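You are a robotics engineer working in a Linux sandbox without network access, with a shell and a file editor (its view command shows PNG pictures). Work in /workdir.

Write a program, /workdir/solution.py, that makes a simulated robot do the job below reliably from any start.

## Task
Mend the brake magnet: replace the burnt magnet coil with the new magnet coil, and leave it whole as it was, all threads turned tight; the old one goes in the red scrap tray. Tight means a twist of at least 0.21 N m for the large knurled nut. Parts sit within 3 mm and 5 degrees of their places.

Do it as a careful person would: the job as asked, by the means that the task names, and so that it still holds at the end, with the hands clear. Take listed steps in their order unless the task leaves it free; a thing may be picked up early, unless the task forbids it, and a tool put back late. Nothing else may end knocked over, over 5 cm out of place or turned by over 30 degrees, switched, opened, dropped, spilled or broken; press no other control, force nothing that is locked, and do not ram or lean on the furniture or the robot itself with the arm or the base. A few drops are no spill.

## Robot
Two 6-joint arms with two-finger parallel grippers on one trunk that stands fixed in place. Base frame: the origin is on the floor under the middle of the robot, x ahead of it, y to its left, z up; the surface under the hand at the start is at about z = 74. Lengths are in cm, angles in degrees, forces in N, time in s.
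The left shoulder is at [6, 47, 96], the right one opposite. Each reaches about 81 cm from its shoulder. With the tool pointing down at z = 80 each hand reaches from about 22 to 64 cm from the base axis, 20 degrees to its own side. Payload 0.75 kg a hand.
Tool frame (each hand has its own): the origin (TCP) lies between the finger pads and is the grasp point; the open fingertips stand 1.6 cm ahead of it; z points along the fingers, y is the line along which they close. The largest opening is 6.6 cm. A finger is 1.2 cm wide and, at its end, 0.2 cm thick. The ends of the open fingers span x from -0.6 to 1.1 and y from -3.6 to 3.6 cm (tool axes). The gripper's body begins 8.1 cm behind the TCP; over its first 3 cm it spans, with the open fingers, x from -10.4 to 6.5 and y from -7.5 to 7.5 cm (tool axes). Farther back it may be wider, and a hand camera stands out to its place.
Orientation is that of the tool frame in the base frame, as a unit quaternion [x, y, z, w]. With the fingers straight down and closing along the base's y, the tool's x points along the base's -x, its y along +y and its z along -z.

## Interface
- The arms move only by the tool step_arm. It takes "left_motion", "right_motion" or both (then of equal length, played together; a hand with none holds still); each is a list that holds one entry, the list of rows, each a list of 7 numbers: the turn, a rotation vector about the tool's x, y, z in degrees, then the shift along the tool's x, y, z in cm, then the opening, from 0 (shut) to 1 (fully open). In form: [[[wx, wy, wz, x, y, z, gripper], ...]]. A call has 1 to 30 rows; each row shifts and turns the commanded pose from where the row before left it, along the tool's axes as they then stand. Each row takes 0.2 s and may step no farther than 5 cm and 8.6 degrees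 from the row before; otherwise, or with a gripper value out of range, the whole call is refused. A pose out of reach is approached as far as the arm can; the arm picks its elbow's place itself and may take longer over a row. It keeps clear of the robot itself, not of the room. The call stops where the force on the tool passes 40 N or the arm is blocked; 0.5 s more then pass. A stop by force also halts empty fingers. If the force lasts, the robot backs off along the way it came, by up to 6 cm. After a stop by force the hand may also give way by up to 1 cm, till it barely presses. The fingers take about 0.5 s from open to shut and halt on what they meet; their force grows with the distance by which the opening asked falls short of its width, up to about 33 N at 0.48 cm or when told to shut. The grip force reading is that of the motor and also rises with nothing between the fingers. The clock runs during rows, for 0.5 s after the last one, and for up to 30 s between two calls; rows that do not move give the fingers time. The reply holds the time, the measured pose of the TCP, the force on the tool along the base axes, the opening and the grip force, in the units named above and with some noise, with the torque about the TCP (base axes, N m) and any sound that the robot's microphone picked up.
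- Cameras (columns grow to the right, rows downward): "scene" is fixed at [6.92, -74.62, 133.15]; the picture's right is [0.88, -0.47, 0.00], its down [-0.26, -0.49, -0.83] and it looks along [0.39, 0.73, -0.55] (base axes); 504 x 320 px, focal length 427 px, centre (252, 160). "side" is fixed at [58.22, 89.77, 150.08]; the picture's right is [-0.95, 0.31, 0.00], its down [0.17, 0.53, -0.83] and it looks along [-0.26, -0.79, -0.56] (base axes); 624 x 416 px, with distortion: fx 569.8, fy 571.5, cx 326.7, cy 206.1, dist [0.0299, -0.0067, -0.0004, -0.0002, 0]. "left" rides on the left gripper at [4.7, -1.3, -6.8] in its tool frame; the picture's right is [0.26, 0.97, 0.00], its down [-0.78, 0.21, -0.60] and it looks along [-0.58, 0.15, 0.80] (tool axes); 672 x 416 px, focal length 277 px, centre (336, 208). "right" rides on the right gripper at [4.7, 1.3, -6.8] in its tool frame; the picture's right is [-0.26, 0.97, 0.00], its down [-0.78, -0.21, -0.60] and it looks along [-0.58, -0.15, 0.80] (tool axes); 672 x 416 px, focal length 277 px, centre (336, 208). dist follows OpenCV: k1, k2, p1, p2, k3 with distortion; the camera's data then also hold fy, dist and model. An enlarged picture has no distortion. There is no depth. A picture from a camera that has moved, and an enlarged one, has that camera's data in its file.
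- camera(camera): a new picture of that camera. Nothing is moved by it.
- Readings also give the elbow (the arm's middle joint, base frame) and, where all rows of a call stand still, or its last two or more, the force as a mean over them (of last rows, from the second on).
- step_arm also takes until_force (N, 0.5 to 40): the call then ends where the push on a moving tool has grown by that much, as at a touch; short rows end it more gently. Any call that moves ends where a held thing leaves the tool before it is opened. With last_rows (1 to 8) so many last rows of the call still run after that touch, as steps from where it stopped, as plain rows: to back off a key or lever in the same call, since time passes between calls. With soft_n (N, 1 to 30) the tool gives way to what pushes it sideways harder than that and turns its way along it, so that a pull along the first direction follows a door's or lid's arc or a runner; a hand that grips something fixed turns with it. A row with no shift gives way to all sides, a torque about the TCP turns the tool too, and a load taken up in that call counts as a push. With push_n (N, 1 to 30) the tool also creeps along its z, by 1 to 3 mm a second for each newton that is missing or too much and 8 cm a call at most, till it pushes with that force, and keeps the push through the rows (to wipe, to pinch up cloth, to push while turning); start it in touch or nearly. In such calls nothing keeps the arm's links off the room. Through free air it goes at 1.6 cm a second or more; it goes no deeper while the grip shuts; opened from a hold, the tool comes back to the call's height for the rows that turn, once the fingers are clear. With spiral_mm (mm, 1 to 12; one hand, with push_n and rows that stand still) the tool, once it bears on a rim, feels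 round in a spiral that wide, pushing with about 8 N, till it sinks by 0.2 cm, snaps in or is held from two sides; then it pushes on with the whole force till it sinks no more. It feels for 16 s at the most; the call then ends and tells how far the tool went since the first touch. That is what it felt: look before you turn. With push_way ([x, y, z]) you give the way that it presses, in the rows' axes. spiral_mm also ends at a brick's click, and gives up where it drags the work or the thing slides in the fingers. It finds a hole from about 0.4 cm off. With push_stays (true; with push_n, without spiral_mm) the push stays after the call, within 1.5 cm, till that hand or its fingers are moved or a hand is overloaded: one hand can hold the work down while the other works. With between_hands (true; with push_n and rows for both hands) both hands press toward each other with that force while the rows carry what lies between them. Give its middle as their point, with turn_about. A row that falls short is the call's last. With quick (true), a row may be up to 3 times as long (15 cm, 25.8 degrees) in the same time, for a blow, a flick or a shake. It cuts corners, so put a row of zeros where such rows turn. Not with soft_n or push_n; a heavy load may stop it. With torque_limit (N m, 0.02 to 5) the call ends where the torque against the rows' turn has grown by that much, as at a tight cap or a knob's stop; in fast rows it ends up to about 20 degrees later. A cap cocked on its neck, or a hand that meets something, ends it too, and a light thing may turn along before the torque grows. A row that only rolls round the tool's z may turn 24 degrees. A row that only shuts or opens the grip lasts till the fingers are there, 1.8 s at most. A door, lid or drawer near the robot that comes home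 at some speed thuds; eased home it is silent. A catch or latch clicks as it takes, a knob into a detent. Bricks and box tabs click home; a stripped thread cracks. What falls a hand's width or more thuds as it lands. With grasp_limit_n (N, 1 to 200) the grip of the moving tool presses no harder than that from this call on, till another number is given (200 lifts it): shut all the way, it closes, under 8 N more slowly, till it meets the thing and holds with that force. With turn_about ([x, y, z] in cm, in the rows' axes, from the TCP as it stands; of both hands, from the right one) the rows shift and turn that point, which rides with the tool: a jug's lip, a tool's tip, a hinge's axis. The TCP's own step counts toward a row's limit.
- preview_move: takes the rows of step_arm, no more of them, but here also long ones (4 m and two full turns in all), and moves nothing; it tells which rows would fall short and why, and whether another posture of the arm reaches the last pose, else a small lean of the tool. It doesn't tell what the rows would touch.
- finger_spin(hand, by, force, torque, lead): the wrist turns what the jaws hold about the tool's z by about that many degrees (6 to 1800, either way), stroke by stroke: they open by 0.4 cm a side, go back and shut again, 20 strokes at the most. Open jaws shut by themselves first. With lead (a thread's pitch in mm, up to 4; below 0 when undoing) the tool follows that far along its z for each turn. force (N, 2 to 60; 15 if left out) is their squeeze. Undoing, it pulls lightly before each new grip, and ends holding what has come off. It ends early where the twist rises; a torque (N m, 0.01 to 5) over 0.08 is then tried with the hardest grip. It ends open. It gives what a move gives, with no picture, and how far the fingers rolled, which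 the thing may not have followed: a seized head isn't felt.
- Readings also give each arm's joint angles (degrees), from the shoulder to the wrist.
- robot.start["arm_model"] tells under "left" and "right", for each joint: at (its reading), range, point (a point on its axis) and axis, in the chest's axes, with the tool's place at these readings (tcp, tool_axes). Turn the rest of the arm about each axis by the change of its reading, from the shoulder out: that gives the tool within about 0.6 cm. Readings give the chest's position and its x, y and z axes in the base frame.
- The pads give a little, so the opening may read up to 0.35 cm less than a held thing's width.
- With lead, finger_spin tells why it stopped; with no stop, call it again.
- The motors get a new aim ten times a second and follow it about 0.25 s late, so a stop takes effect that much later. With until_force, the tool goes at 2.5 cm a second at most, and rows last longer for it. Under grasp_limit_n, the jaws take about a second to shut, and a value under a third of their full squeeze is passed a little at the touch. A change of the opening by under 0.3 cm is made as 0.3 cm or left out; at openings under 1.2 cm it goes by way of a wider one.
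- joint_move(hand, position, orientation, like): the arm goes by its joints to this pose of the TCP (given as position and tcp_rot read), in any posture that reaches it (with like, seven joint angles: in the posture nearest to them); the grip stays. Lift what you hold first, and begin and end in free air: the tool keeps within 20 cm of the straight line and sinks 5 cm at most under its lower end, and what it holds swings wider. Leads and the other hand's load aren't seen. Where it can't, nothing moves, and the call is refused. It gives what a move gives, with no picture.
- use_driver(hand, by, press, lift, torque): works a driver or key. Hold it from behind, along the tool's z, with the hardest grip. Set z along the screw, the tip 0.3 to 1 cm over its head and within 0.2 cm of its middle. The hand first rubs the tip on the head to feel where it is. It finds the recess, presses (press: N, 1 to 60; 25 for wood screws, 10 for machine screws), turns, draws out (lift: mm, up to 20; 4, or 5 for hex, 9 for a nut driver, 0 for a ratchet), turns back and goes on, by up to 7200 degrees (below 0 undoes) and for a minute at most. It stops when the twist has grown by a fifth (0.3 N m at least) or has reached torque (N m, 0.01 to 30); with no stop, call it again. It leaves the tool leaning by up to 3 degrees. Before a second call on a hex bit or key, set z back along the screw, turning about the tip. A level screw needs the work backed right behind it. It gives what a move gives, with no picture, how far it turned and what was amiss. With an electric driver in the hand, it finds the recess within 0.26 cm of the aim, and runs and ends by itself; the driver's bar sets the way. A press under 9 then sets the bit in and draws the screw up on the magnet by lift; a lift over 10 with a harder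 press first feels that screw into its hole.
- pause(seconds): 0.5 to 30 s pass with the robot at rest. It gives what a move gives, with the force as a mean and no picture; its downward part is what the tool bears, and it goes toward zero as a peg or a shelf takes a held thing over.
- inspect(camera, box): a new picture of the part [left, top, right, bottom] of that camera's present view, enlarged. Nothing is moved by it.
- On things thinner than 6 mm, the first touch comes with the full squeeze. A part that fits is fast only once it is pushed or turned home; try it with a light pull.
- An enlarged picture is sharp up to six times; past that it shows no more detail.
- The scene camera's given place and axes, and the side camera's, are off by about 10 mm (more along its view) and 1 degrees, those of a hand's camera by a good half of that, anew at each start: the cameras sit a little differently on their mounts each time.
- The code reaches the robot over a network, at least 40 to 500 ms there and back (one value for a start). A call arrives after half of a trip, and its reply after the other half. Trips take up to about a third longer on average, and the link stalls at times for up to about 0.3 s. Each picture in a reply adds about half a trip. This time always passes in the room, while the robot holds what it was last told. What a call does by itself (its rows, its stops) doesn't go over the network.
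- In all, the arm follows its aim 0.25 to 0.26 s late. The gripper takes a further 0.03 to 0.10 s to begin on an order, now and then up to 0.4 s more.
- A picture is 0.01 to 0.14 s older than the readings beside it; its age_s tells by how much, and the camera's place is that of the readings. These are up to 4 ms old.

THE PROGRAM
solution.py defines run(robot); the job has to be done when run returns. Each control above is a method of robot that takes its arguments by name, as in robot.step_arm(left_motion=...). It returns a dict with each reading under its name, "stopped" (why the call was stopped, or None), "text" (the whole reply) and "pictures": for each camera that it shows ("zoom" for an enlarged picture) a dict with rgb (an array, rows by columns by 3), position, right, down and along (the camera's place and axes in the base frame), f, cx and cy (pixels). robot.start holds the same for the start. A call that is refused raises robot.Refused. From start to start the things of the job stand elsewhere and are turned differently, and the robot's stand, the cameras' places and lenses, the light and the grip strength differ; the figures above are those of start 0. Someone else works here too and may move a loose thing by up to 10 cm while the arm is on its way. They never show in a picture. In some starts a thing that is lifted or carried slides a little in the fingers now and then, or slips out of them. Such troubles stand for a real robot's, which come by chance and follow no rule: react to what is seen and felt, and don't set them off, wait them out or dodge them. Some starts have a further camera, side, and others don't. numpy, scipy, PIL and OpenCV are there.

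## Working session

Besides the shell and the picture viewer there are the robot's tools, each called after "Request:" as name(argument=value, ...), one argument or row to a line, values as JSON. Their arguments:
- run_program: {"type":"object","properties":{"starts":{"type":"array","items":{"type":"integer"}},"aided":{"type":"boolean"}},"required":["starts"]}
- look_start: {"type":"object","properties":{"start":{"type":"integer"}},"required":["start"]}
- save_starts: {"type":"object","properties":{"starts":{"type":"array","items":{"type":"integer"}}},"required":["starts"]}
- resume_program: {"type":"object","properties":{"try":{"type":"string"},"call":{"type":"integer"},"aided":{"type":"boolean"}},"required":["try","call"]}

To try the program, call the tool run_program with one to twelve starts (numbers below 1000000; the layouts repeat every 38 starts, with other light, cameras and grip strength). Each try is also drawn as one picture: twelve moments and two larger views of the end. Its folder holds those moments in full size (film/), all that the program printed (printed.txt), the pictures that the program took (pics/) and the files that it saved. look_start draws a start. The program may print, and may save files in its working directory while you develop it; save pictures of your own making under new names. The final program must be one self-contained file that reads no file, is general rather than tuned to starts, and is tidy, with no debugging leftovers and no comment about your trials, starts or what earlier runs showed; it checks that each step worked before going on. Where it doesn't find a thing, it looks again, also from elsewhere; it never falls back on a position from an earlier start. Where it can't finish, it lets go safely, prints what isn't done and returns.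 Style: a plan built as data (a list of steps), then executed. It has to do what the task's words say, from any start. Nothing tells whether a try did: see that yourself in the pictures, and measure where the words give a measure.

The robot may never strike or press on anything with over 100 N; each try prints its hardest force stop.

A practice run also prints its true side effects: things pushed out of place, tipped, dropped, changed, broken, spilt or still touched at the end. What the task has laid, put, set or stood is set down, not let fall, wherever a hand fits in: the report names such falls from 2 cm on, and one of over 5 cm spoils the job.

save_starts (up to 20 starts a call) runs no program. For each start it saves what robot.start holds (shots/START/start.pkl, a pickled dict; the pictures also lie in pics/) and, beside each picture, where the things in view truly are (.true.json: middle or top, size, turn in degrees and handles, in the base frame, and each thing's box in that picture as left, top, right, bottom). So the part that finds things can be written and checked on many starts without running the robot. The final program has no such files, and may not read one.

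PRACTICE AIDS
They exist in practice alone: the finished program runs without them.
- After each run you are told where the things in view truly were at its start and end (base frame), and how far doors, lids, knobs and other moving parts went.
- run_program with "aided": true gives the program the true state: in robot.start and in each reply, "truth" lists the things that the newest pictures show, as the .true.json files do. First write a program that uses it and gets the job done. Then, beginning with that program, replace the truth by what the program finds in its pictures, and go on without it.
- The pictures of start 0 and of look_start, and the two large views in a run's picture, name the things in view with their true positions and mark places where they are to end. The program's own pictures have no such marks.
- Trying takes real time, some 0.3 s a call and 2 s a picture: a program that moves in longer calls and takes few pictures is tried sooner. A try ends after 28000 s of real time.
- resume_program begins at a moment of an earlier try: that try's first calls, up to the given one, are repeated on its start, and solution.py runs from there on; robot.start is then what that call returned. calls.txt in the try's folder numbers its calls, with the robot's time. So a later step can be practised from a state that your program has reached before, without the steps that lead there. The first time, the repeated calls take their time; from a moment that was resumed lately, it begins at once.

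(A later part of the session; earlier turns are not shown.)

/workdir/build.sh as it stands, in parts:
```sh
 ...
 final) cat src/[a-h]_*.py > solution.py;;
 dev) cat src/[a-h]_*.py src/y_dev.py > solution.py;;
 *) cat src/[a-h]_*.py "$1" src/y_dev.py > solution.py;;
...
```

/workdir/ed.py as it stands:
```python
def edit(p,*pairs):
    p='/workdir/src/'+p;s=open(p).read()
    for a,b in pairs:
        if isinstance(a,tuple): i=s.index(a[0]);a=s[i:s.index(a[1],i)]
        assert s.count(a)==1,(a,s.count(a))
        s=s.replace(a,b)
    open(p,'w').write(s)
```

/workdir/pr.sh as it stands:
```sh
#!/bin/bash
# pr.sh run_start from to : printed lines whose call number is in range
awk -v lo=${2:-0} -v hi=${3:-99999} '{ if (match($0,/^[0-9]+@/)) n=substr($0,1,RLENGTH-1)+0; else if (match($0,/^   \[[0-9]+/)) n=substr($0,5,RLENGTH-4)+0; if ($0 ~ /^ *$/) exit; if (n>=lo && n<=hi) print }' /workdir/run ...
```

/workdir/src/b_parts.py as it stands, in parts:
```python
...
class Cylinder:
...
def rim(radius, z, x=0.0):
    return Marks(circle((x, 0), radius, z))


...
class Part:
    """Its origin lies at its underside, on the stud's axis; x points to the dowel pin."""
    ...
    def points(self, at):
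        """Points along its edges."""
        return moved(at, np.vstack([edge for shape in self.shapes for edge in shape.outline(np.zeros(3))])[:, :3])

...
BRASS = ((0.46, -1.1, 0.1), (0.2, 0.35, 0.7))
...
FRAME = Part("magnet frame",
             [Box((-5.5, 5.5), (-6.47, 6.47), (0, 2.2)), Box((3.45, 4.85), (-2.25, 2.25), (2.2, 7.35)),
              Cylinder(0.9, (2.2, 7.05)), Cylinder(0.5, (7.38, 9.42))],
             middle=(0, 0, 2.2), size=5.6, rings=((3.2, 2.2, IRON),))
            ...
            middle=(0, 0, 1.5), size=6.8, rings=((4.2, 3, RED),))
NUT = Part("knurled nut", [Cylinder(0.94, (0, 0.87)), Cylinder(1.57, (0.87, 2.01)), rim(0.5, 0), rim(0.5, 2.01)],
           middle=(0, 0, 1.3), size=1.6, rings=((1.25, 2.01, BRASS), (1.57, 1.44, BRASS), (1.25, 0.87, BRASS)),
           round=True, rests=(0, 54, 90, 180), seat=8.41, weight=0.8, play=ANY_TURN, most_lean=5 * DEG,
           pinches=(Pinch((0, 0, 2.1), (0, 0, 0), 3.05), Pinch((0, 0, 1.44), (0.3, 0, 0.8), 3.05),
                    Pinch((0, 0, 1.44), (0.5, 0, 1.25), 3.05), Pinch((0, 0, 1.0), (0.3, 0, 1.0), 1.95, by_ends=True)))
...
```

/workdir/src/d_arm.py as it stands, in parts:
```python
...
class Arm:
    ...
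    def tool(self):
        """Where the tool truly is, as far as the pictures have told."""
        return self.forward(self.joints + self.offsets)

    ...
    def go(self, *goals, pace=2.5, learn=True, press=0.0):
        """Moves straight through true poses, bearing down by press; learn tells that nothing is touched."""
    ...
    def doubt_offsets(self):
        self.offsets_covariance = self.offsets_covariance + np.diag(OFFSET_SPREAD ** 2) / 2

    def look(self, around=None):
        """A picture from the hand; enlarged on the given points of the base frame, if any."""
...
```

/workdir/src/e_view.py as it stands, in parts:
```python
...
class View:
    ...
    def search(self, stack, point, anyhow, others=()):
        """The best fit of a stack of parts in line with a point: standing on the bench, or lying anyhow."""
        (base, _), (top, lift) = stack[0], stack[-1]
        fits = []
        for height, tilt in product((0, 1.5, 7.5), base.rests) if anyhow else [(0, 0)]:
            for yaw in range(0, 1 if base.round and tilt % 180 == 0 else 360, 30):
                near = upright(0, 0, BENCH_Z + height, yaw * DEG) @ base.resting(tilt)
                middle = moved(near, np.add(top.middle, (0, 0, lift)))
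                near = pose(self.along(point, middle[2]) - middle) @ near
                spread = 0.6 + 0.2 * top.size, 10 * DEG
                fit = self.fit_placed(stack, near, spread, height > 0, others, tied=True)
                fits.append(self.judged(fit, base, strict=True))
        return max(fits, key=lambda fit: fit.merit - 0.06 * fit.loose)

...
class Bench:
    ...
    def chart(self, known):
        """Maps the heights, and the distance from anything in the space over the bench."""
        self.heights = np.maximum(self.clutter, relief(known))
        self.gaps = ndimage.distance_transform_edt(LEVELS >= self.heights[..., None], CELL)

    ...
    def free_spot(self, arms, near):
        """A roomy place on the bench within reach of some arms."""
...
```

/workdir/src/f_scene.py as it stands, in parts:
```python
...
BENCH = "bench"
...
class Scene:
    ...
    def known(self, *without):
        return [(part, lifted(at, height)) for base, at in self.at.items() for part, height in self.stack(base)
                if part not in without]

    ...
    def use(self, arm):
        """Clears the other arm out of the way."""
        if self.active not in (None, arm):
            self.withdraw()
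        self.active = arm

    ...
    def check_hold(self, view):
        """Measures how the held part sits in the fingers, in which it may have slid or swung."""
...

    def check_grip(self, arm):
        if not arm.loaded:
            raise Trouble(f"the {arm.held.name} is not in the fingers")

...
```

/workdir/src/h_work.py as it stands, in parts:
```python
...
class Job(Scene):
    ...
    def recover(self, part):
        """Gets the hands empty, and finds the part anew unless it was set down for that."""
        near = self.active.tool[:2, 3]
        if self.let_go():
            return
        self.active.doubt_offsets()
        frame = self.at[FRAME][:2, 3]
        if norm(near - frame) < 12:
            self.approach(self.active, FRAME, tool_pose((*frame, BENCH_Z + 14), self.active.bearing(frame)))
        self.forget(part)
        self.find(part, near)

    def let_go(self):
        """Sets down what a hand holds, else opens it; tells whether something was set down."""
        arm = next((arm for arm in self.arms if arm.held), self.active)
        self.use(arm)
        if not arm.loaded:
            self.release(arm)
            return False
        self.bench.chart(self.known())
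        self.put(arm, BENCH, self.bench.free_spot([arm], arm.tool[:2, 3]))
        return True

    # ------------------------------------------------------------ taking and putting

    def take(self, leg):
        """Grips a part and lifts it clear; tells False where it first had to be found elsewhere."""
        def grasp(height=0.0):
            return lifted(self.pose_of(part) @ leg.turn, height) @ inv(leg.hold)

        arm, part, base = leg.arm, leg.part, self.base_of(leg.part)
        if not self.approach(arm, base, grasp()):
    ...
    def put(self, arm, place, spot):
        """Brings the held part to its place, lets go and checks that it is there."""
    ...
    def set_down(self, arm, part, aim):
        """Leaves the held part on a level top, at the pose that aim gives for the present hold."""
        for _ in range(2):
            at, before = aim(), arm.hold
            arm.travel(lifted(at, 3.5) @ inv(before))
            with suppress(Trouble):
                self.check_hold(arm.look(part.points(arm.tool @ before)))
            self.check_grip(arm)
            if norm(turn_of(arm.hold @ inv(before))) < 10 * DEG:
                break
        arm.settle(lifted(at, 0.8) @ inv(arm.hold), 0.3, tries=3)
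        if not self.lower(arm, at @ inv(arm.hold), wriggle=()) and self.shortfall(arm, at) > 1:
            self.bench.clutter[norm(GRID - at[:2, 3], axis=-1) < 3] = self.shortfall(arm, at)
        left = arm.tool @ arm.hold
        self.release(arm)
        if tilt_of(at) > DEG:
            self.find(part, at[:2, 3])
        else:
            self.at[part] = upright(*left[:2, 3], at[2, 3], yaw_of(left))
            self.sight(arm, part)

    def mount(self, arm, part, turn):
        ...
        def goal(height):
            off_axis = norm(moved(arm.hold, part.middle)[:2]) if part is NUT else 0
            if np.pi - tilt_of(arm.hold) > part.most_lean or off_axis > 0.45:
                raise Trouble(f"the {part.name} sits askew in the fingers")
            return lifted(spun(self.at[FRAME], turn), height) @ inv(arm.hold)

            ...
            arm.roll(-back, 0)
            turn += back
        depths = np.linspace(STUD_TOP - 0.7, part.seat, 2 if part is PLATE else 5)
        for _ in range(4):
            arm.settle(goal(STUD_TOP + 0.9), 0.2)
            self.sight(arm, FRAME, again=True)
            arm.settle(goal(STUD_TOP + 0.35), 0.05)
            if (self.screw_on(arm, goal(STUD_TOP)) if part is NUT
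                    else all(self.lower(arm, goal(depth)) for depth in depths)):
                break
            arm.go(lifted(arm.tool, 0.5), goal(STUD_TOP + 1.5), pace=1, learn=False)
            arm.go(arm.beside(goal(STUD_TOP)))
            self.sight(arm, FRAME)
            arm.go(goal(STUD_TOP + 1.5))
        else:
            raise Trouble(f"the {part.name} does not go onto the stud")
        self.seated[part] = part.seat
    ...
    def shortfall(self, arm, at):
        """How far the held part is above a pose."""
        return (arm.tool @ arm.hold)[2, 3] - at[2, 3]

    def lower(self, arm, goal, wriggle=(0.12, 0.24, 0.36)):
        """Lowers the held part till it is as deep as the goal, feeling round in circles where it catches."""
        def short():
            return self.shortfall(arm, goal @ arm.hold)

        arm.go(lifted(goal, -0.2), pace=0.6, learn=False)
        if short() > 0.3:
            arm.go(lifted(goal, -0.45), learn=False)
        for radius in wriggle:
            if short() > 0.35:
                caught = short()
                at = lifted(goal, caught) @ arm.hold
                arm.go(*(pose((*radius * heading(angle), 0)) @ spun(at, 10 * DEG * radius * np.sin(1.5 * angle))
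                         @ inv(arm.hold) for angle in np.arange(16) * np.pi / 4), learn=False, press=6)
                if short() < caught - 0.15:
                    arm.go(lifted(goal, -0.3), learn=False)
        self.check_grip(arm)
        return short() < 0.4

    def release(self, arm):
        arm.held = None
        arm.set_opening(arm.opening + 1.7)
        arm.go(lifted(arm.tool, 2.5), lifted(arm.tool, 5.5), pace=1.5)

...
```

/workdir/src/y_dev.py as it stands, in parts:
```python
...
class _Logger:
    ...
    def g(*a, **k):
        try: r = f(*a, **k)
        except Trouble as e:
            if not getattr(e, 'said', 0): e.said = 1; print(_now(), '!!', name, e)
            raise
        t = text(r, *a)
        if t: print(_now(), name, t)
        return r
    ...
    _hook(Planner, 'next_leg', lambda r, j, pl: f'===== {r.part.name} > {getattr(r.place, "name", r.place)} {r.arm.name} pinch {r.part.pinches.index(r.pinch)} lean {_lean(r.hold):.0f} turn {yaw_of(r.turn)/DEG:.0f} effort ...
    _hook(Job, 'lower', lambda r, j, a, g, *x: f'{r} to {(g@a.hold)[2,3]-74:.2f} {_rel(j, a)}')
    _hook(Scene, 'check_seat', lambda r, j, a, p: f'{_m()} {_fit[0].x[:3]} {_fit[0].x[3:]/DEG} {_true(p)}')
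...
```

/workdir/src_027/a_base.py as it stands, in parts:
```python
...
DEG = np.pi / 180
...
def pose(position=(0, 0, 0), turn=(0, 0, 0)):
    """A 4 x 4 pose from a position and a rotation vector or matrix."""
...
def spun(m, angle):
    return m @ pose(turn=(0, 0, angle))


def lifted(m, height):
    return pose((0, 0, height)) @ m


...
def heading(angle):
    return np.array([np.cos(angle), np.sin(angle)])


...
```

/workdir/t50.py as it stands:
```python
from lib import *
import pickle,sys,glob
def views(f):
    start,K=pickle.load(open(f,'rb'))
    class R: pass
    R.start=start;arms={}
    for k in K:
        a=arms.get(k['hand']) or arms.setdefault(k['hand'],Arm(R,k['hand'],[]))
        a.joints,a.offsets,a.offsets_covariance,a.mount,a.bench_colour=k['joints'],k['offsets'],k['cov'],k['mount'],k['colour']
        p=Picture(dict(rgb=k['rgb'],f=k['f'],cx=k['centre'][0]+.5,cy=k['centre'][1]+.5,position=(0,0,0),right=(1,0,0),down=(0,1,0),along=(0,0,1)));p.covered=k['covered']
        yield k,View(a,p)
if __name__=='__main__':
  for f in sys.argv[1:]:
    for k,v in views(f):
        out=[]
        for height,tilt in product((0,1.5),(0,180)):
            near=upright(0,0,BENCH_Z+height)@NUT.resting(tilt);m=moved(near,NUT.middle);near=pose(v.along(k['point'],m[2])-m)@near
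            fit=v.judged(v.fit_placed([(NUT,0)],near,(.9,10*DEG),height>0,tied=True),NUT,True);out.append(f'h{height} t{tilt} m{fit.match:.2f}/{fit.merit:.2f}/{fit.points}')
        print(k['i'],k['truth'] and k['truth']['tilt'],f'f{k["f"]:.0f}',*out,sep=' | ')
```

```bash
cd /workdir && python3 - <<'E'
from ed import edit
edit('b_parts.py',
 ('''NUT = Part("knurled nut", [Cylinder(0.94, (0, 0.87)), Cylinder(1.57, (0.87, 2.01)), rim(0.5, 0), rim(0.5, 2.01)],
           middle=(0, 0, 1.3), size=1.6, rings=((1.25, 2.01, BRASS), (1.57, 1.44, BRASS), (1.25, 0.87, BRASS)),
           round=True, rests=(0, 54, 90, 180),''','''NUT = Part("knurled nut",
           [Cylinder(1.07, (0.03, 0.88)), Cylinder(1.57, (0.88, 2.01)), rim(0.53, 0.045), rim(0.53, 2.01)],
           middle=(0, 0, 1.3), size=1.6, rings=((1.25, 2.01, BRASS), (1.57, 1.44, BRASS), (1.3, 0.88, BRASS)),
           round=True, rests=(0, 59, 90, 180),'''))
edit('e_view.py',
 ('        return max(fits, key=lambda fit: fit.merit - 0.06 * fit.loose)','        return max(fits, key=lambda fit: (fit.merit - 0.06 * fit.loose - 0.5) * fit.points)'))
E
python3 t50.py nut_029_start24.pkl nut_029_start35.pkl nut_029_start37.pkl | grep -v f277
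```

```text
53 | 180 | f693 | h0 t0 m0.47/0.47/101 | h0 t180 m0.78/0.78/164 | h1.5 t0 m0.55/0.55/90 | h1.5 t180 m0.87/0.87/151
57 | 180 | f693 | h0 t0 m0.34/0.34/105 | h0 t180 m0.61/0.61/163 | h1.5 t0 m0.43/0.43/105 | h1.5 t180 m0.60/0.60/163
66 | 180 | f693 | h0 t0 m0.73/0.73/108 | h0 t180 m0.86/0.86/162 | h1.5 t0 m0.60/0.60/88 | h1.5 t180 m0.85/0.85/159
70 | 180 | f695 | h0 t0 m0.64/0.64/105 | h0 t180 m0.55/0.55/161 | h1.5 t0 m0.48/0.48/105 | h1.5 t180 m0.59/0.59/163
87 | 180 | f693 | h0 t0 m0.74/0.74/106 | h0 t180 m0.34/0.34/169 | h1.5 t0 m0.76/0.76/106 | h1.5 t180 m0.65/0.65/168
219 | 180 | f693 | h0 t0 m0.02/0.00/105 | h0 t180 m0.01/0.00/152 | h1.5 t0 m0.03/0.00/95 | h1.5 t180 m0.02/0.00/164
224 | 180 | f693 | h0 t0 m0.70/0.70/108 | h0 t180 m0.86/0.86/162 | h1.5 t0 m0.76/0.76/107 | h1.5 t180 m0.86/0.86/160
228 | 180 | f693 | h0 t0 m0.65/0.65/105 | h0 t180 m0.49/0.49/163 | h1.5 t0 m0.49/0.49/105 | h1.5 t180 m0.56/0.56/164
253 | 180 | f693 | h0 t0 m0.57/0.57/106 | h0 t180 m0.22/0.22/168 | h1.5 t0 m0.70/0.70/106 | h1.5 t180 m0.61/0.61/169
257 | 180 | f691 | h0 t0 m0.54/0.54/106 | h0 t180 m0.25/0.25/162 | h1.5 t0 m0.70/0.70/105 | h1.5 t180 m0.58/0.58/162
270 | 180 | f693 | h0 t0 m0.76/0.76/108 | h0 t180 m0.86/0.86/165 | h1.5 t0 m0.74/0.74/107 | h1.5 t180 m0.87/0.87/167
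274 | 180 | f693 | h0 t0 m0.62/0.62/106 | h0 t180 m0.49/0.49/159 | h1.5 t0 m0.64/0.64/106 | h1.5 t180 m0.54/0.54/161
62 | 0 | f695 | h0 t0 m0.87/0.87/105 | h0 t180 m0.23/0.23/168 | h1.5 t0 m0.89/0.89/105 | h1.5 t180 m0.38/0.38/141
174 | 0 | f691 | h0 t0 m0.86/0.86/106 | h0 t180 m0.22/0.22/167 | h1.5 t0 m0.88/0.88/106 | h1.5 t180 m0.41/0.41/163
56 | 0 | f691 | h0 t0 m0.86/0.86/105 | h0 t180 m0.16/0.16/170 | h1.5 t0 m0.92/0.92/106 | h1.5 t180 m0.36/0.36/142
170 | 0 | f693 | h0 t0 m0.87/0.87/106 | h0 t180 m0.13/0.13/165 | h1.5 t0 m0.87/0.87/106 | h1.5 t180 m0.41/0.41/164
```

```bash
cd /workdir && python3 - <<'E'
from ed import edit
edit('h_work.py',
 ('''        """Gets the hands empty, and finds the part anew unless it was set down for that."""
        near = self.active.tool[:2, 3]
        if self.let_go():
            return
        self.active.doubt_offsets()
        frame = self.at[FRAME][:2, 3]
''','''        """Gets the hands empty, and finds the part anew."""
        self.let_go()
        self.active.doubt_offsets()
        near, frame = self.active.tool[:2, 3], self.at[FRAME][:2, 3]
'''),
 (('''        """Sets down what a hand holds, else''','''    # ------------------------------------------------------------ taking'''),'''        """Sets down what a hand holds, else opens it."""
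        arm = next((arm for arm in self.arms if arm.held), self.active)
        self.use(arm)
        if arm.loaded:
            self.bench.chart(self.known())
            self.put(arm, BENCH, self.bench.free_spot([arm], arm.tool[:2, 3]))
        else:
            self.release(arm)

'''),
 ('''            with suppress(Trouble):
                self.check_hold(arm.look(part.points(arm.tool @ before)))
            self.check_grip(arm)
''','''            self.look_at_hold(arm)
'''),
 ('self.lower(arm, at @ inv(arm.hold), wriggle=())','self.lower(arm, at, wriggle=())'),
 ('all(self.lower(arm, goal(depth)) for depth in depths)','all(self.lower(arm, goal(depth) @ arm.hold) for depth in depths)'),
 (('    def lower(self, arm, goal, wriggle','    def release(self, arm):'),'''    def lower(self, arm, at, wriggle=(0.12, 0.24, 0.36)):
        """Lowers the held part till it is as deep as a pose, feeling round in circles where it catches."""
        def push(beyond):
            arm.go(lifted(at, -beyond) @ inv(arm.hold), pace=0.6, learn=False)

        push(0.2)
        if self.shortfall(arm, at) > 0.3:
            self.look_at_hold(arm)
            push(0.45)
        for radius in wriggle:
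            caught = self.shortfall(arm, at)
            if caught > 0.35:
                arm.go(*(pose((*radius * heading(angle), caught)) @ spun(at, 10 * DEG * radius * np.sin(1.5 * angle))
                         @ inv(arm.hold) for angle in np.arange(16) * np.pi / 4), learn=False, press=6)
                if self.shortfall(arm, at) < caught - 0.15:
                    push(0.3)
        self.check_grip(arm)
        return self.shortfall(arm, at) < 0.4

'''))
edit('f_scene.py',
 ('''    def check_grip(self, arm):''','''    def look_at_hold(self, arm):
        """Measures the hold afresh, as far as the picture allows."""
        with suppress(Trouble):
            self.check_hold(arm.look(arm.held.points(arm.tool @ arm.hold)))
        self.check_grip(arm)

    def check_grip(self, arm):'''))
edit('y_dev.py',("to {(g@a.hold)[2,3]-74:.2f}","to {g[2,3]-74:.2f}"))
E
echo "RESUME = ('029_start24', 46)" > exp/r.py; ./build.sh exp/r.py && python3 smoke.py 029_start24 46 | tail -5 | cut -c1-200
```

```text
Trying again: stopped in row 5 (left hand): the held thing left the tool
end/diverged at 2
                                                                                                                                                                                                        
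Trying again: stopped in row 5 (left hand): the held thing left the tool
```

Request:
resume_program(
  try="029_start24",
  call=46,
  aided=true,
)

```text
start 24: the program ran to its end; ended at 742 s after 238 calls; force stops 0; side effects: none; picture: runs/030_start24/film.png
truly, at the start (base frame, cm): brake magnet frame middle [42.8, 3.1, 78.7], turned -84.0 degrees; new magnet coil middle [55.1, -10.9, 76.5], turned -132.0 degrees; yoke plate middle [44.3, 3.3, 81.8], turned -84.0 degrees; large knurled nut middle [42.8, 3.1, 83.4], turned -84.0 degrees; burnt magnet coil middle [42.8, 3.1, 78.7], turned -84.0 degrees; scrap top [49.5, 27.0, 74.4], turned -90.0 degrees; red scrap tray middle [49.5, 27.0, 75.5], turned -90.0 degrees
truly, at the end (base frame, cm): brake magnet frame middle [42.8, 3.1, 78.7], turned -84.0 degrees; new magnet coil middle [42.8, 3.0, 78.7], turned -129.0 degrees; yoke plate middle [44.3, 3.2, 81.8], turned -83.0 degrees; large knurled nut middle [42.8, 3.1, 83.4], turned 75.0 degrees; burnt magnet coil middle [50.1, 27.0, 76.9], turned -96.0 degrees; scrap top [49.7, 27.2, 74.4], turned -90.0 degrees; red scrap tray middle [49.7, 27.2, 75.5], turned -90.0 degrees
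 nut l True m0.90/0.90/105 [ 37.59  43.94  75.27] y-0.0 t0 T[38.4, 44.6, 75.0] -9.0 0
230@617 check_hold [-0.09 -0.02  2.04] lean 0.8 rel [-5.21 -2.99 11.42] tilt 0.8 yaw -59.8 T[38.3, -0.7, 86.6] -61.0 1
230@617 confirm magnet frame l True m0.73/0.73/530 [ 41.55   2.45  74.  ] y6.6 t0 T[42.8, 3.1, 78.7] -84.0 0
231@617 check_hold [-0.06 -0.02  2.01] lean 0.5 rel [-4.92 -3.24 11.62] tilt 1.1 yaw -59.5 T[38.3, -0.7, 86.6] -61.0 1
231@617 confirm magnet frame l True m0.67/0.67/541 [ 41.61   2.37  74.  ] y7.1 t0 T[42.8, 3.1, 78.7] -84.0 0
238@629 check_hold [-0.05 -0.02  1.98] lean 0.6 rel [  0.06   0.    10.35] tilt 0.4 yaw 96.2 T[42.8, 3.2, 85.3] 95.0 0
238@629 confirm magnet frame l True m0.73/0.73/353 [ 41.63   2.23  74.  ] y7.2 t0 T[42.8, 3.1, 78.7] -84.0 0
241@634 settle 0.05 miss [ 0.01  0.02 -0.09]
244@640 comes_off False z 85.45
   [265 step_arm t=712.1] stopped in row 6 (left hand): the torque grew by the amount asked; the commanded pose is n []
280@734 bears_twist True seated 8.45 w 3.0 twists [-0.04 -0.08  0.17  0.08  0.25  0.17  0.33  0.28  0.39  0.29  0.47  0.39]
283@737 confirm magnet frame l True m0.64/0.64/624 [ 41.61   2.26  74.  ] y6.8 t0 T[42.8, 3.1, 78.7] -84.0 0
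283@737 check_seat m0.91/0.91/105 [-0.04  0.07  0.15] [-0.76 -0.37 -0.  ] T[42.8, 3.1, 83.4] 75.0 0
Done: screw the nut on tight
Done: take the hands clear
                                                                                                                                                                                                                                                                                                                                                                                                                                                                                                                                                                                                                        
Trying again: the knurled nut is not where it was
   [195 step_arm t=524.2] stopped in row 6 (left hand): the held thing left the tool; the commanded pose is now the  []
Trying again: stopped in row 6 (left hand): the held thing left the tool
Trying again: the knurled nut sits askew in the fingers
   [265 step_arm t=712.1] stopped in row 6 (left hand): the torque grew by the amount asked; the commanded pose is n []
280@734 bears_twist True seated 8.45 w 3.0 twists [-0.04 -0.08  0.17  0.08  0.25  0.17  0.33  0.28  0.39  0.29  0.47  0.39]
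```

```bash
cd /workdir && ./pr.sh 030_start24 46 100 175; echo ...; ./pr.sh 030_start24 178 230 175
```

```text
50@195 confirm magnet frame l True m0.75/0.75/654 [ 42.04   2.85  74.  ] y7.5 t0 T[42.8, 3.1, 78.7] -84.0 0
53@198 spot knurled nut l True m0.83/0.83/161 [ 40.45  21.77  74.71] y180.0 t180 STRAY False T[41.4, 22.1, 75.0] 155.0 180
53@198 next_leg ===== knurled nut > bench left pinch 2 lean 142 turn -15 efforts 31.3 50.2 tilt 102 [ 38.5  44.5]
55@223 confirm knurled nut l True m0.82/0.82/164 [ 40.55  21.93  74.71] y180.0 t180 STRAY False T[41.4, 22.1, 75.0] 155.0 180
57@226 confirm knurled nut l True m0.55/0.55/161 [ 40.64  21.93  74.71] y180.0 t180 STRAY False T[41.4, 22.1, 75.0] 155.0 180
66@243 check_hold [-0.4   0.    0.14] lean 142.6 rel [  3.18  41.45   5.43] tilt 102.2 yaw 170.8 T[39.3, 44.9, 79.0] 104.0 102
69@248 check_hold [-0.51  0.    0.25] lean 142.8 rel [  3.32  41.47   2.14] tilt 102.4 yaw 171.1 T[39.4, 44.9, 75.8] 106.0 102
70@250 lower True to 1.95 rel [  3.34  41.46   2.13] tilt 102.3 yaw 171.2
75@257 spot knurled nut l True m0.82/0.82/119 [ 39.79  44.64  75.57] y176.0 t59 STRAY False T[40.6, 45.3, 75.4] 67.0 61
75@257 next_leg ===== knurled nut > bench left pinch 0 lean 60 turn 180 efforts 0.0 15.2 tilt 24 [ 38.5  44.5]
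77@279 confirm knurled nut l True m0.83/0.83/117 [ 40.    44.7   75.57] y176.4 t59 STRAY False T[40.6, 45.3, 75.4] 67.0 61
79@282 confirm knurled nut l True m0.68/0.68/106 [ 39.92  44.77  75.57] y176.8 t59 STRAY False T[40.6, 45.3, 75.4] 67.0 61
85@294 check_hold [-1.75 -0.01  0.93] lean 62.4 rel [  2.28  41.75   4.06] tilt 26.6 yaw -7.3 T[38.8, 45.1, 78.7] 57.0 27
87@298 lower True to 0.41 rel [  2.67  41.57   0.53] tilt 24.6 yaw -7.5
92@304 spot knurled nut l True m0.94/0.94/108 [ 38.95  44.35  75.27] y-0.0 t0 T[39.6, 45.1, 75.0] 55.0 0
Done: take off the nut
92@304 next_leg ===== yoke plate > bench left pinch 0 lean -7 turn 0 efforts 1.5 0.5 tilt 0 [ 50.5  45.5]
94@327 confirm magnet frame l True m0.80/0.80/553 [ 41.87   2.68  74.  ] y6.1 t0 T[42.8, 3.1, 78.7] -84.0 0
96@330 confirm magnet frame l True m0.79/0.79/463 [ 41.95   2.63  74.  ] y6.3 t0 T[42.8, 3.1, 78.7] -84.0 0
...
179@480 confirm magnet frame l True m0.65/0.65/484 [ 42.03   2.39  74.  ] y7.0 t0 T[42.8, 3.1, 78.7] -84.0 0
179@480 check_seat m0.82/0.82/230 [-0.01 -0.05  0.09] [-2.65  0.97  0.26] T[44.4, 3.2, 81.8] -83.0 0
Done: refit the yoke plate
179@480 next_leg ===== knurled nut > magnet frame left pinch 0 lean -0 turn 0 efforts 0.1 0.8 tilt 0 
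181@486 confirm knurled nut l True m0.86/0.86/106 [ 39.51  44.63  75.27] y-0.0 t0 T[39.6, 45.1, 75.0] 55.0 0
183@489 confirm knurled nut l False m0.03/0.00/105 [ 39.51  44.63  75.27] y-0.0 t0 T[35.7, 52.6, 75.0] 58.0 0
Trying again: the knurled nut is not where it was
188@495 spot knurled nut l True m0.91/0.91/107 [ 35.44  52.04  75.27] y-0.0 t0 T[35.7, 52.6, 75.0] 58.0 0
188@495 next_leg ===== knurled nut > magnet frame left pinch 0 lean -0 turn 15 efforts 0.1 0.8 tilt 0 
190@515 confirm knurled nut l True m0.84/0.84/106 [ 35.47  52.06  75.27] y-0.0 t0 T[35.7, 52.6, 75.0] 58.0 0
192@518 confirm knurled nut l True m0.89/0.89/105 [ 35.41  52.05  75.27] y-0.0 t0 T[35.7, 52.6, 75.0] 58.0 0
   [195 step_arm t=524.2] stopped in row 6 (left hand): the held thing left the tool; the commanded pose is now the  []
Trying again: stopped in row 6 (left hand): the held thing left the tool
200@530 spot knurled nut l True m0.93/0.93/107 [ 35.61  52.1   75.27] y-0.0 t0 T[35.8, 52.7, 75.0] 50.0 0
200@530 next_leg ===== knurled nut > magnet frame left pinch 0 lean -0 turn 15 efforts 0.1 0.8 tilt 0 
202@547 confirm knurled nut l True m0.86/0.86/106 [ 35.49  52.09  75.27] y-0.0 t0 T[35.8, 52.7, 75.0] 50.0 0
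204@549 confirm knurled nut l True m0.90/0.90/105 [ 35.45  52.1   75.27] y-0.0 t0 T[35.8, 52.7, 75.0] 50.0 0
210@562 check_hold [ 0.14 -0.01  2.51] lean -6.1 rel [-5.38 -2.83 11.1 ] tilt 6.2 yaw -59.8 T[38.2, -0.6, 86.4] -17.0 7
210@562 confirm magnet frame l True m0.70/0.70/538 [ 41.72   2.4   74.  ] y6.7 t0 T[42.8, 3.1, 78.7] -84.0 0
211@562 check_hold [ 0.17 -0.01  2.49] lean -6.6 rel [-5.02 -2.94 11.35] tilt 6.3 yaw -59.6 T[38.2, -0.6, 86.4] -17.0 7
211@562 confirm magnet frame l True m0.66/0.66/545 [ 41.77   2.35  74.  ] y7.0 t0 T[42.8, 3.1, 78.7] -84.0 0
Trying again: the knurled nut sits askew in the fingers
213@572 check_hold [ 0.17 -0.01  2.48] lean -6.7 rel [  1.32  41.8    3.42] tilt 0.1 yaw -52.0 T[38.4, 44.5, 78.3] -10.0 1
215@576 lower True to -0.03 rel [  1.32  41.84   0.11] tilt 0.3 yaw -51.9
218@579 confirm knurled nut l True m0.87/0.87/106 [ 37.9   44.01  75.27] y-44.9 t0 T[38.4, 44.6, 75.0] -9.0 0
221@583 spot knurled nut l True m0.93/0.93/108 [ 37.7   43.93  75.27] y-0.0 t0 T[38.4, 44.6, 75.0] -9.0 0
221@583 next_leg ===== knurled nut > magnet frame left pinch 0 lean -0 turn 0 efforts 0.1 0.5 tilt 0 
223@603 confirm knurled nut l True m0.87/0.87/106 [ 37.59  43.93  75.27] y-0.0 t0 T[38.4, 44.6, 75.0] -9.0 0
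225@606 confirm knurled nut l True m0.90/0.90/105 [ 37.59  43.94  75.27] y-0.0 t0 T[38.4, 44.6, 75.0] -9.0 0
230@617 check_hold [-0.09 -0.02  2.04] lean 0.8 rel [-5.21 -2.99 11.42] tilt 0.8 yaw -59.8 T[38.3, -0.7, 86.6] -61.0 1
230@617 confirm magnet frame l True m0.73/0.73/530 [ 41.55   2.45  74.  ] y6.6 t0 T[42.8, 3.1, 78.7] -84.0 0
```

```bash
cd /workdir && ls && wc -l src/*.py && cat build.sh && awk 'length>120' src/[a-h]_*.py | head
```

```text
__pycache__
build.sh
cl.py
d1.pkl
d11.pkl
d2.pkl
d27.pkl
d34.pkl
d4.pkl
d9.pkl
e0.py
e1.py
e2.py
e3.py
e4.py
e5.py
ed.py
exlib.py
exp
fit0.py
jl.py
jt.py
kin.py
lib.py
m2.py
mont.py
mounts.pkl
nut_029_start24.pkl
nut_029_start35.pkl
nut_029_start37.pkl
ov.py
pics
pl1.pkl
pl2.pkl
pr.sh
rec_017_start3.pkl
rec_018_start0.pkl
rp.py
runs
shots
smoke.py
solution.py
src
src_023
src_024
src_027
start0
t1.py
t10.py
t11.py
t12.py
t13.py
t14.py
t2.py
t22.py
t23.py
t24.py
t25.py
t26.py
t27.py
t28.py
t29.py
t3.py
t30.py
t31.py
t32.py
t33.py
t34.py
t35.py
t4.py
t40.py
t41.py
t42.py
t43.py
t44.py
t45.py
t46.py
t47.py
t48.py
t49.py
t5.py
t50.py
t51.py
t52.py
t6.py
t7.py
t8.py
t9.py
tab.py
v
   93 src/a_base.py
  180 src/b_parts.py
  158 src/c_vision.py
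  300 src/d_arm.py
  199 src/e_view.py
  199 src/f_scene.py
  107 src/g_plan.py
  273 src/h_work.py
   85 src/y_dev.py
 1594 total
#!/bin/bash
cd /workdir
case "$1" in
 final) cat src/[a-h]_*.py > solution.py;;
 dev) cat src/[a-h]_*.py src/y_dev.py > solution.py;;
 *) cat src/[a-h]_*.py "$1" src/y_dev.py > solution.py;;
esac
python3 -m py_compile solution.py
```

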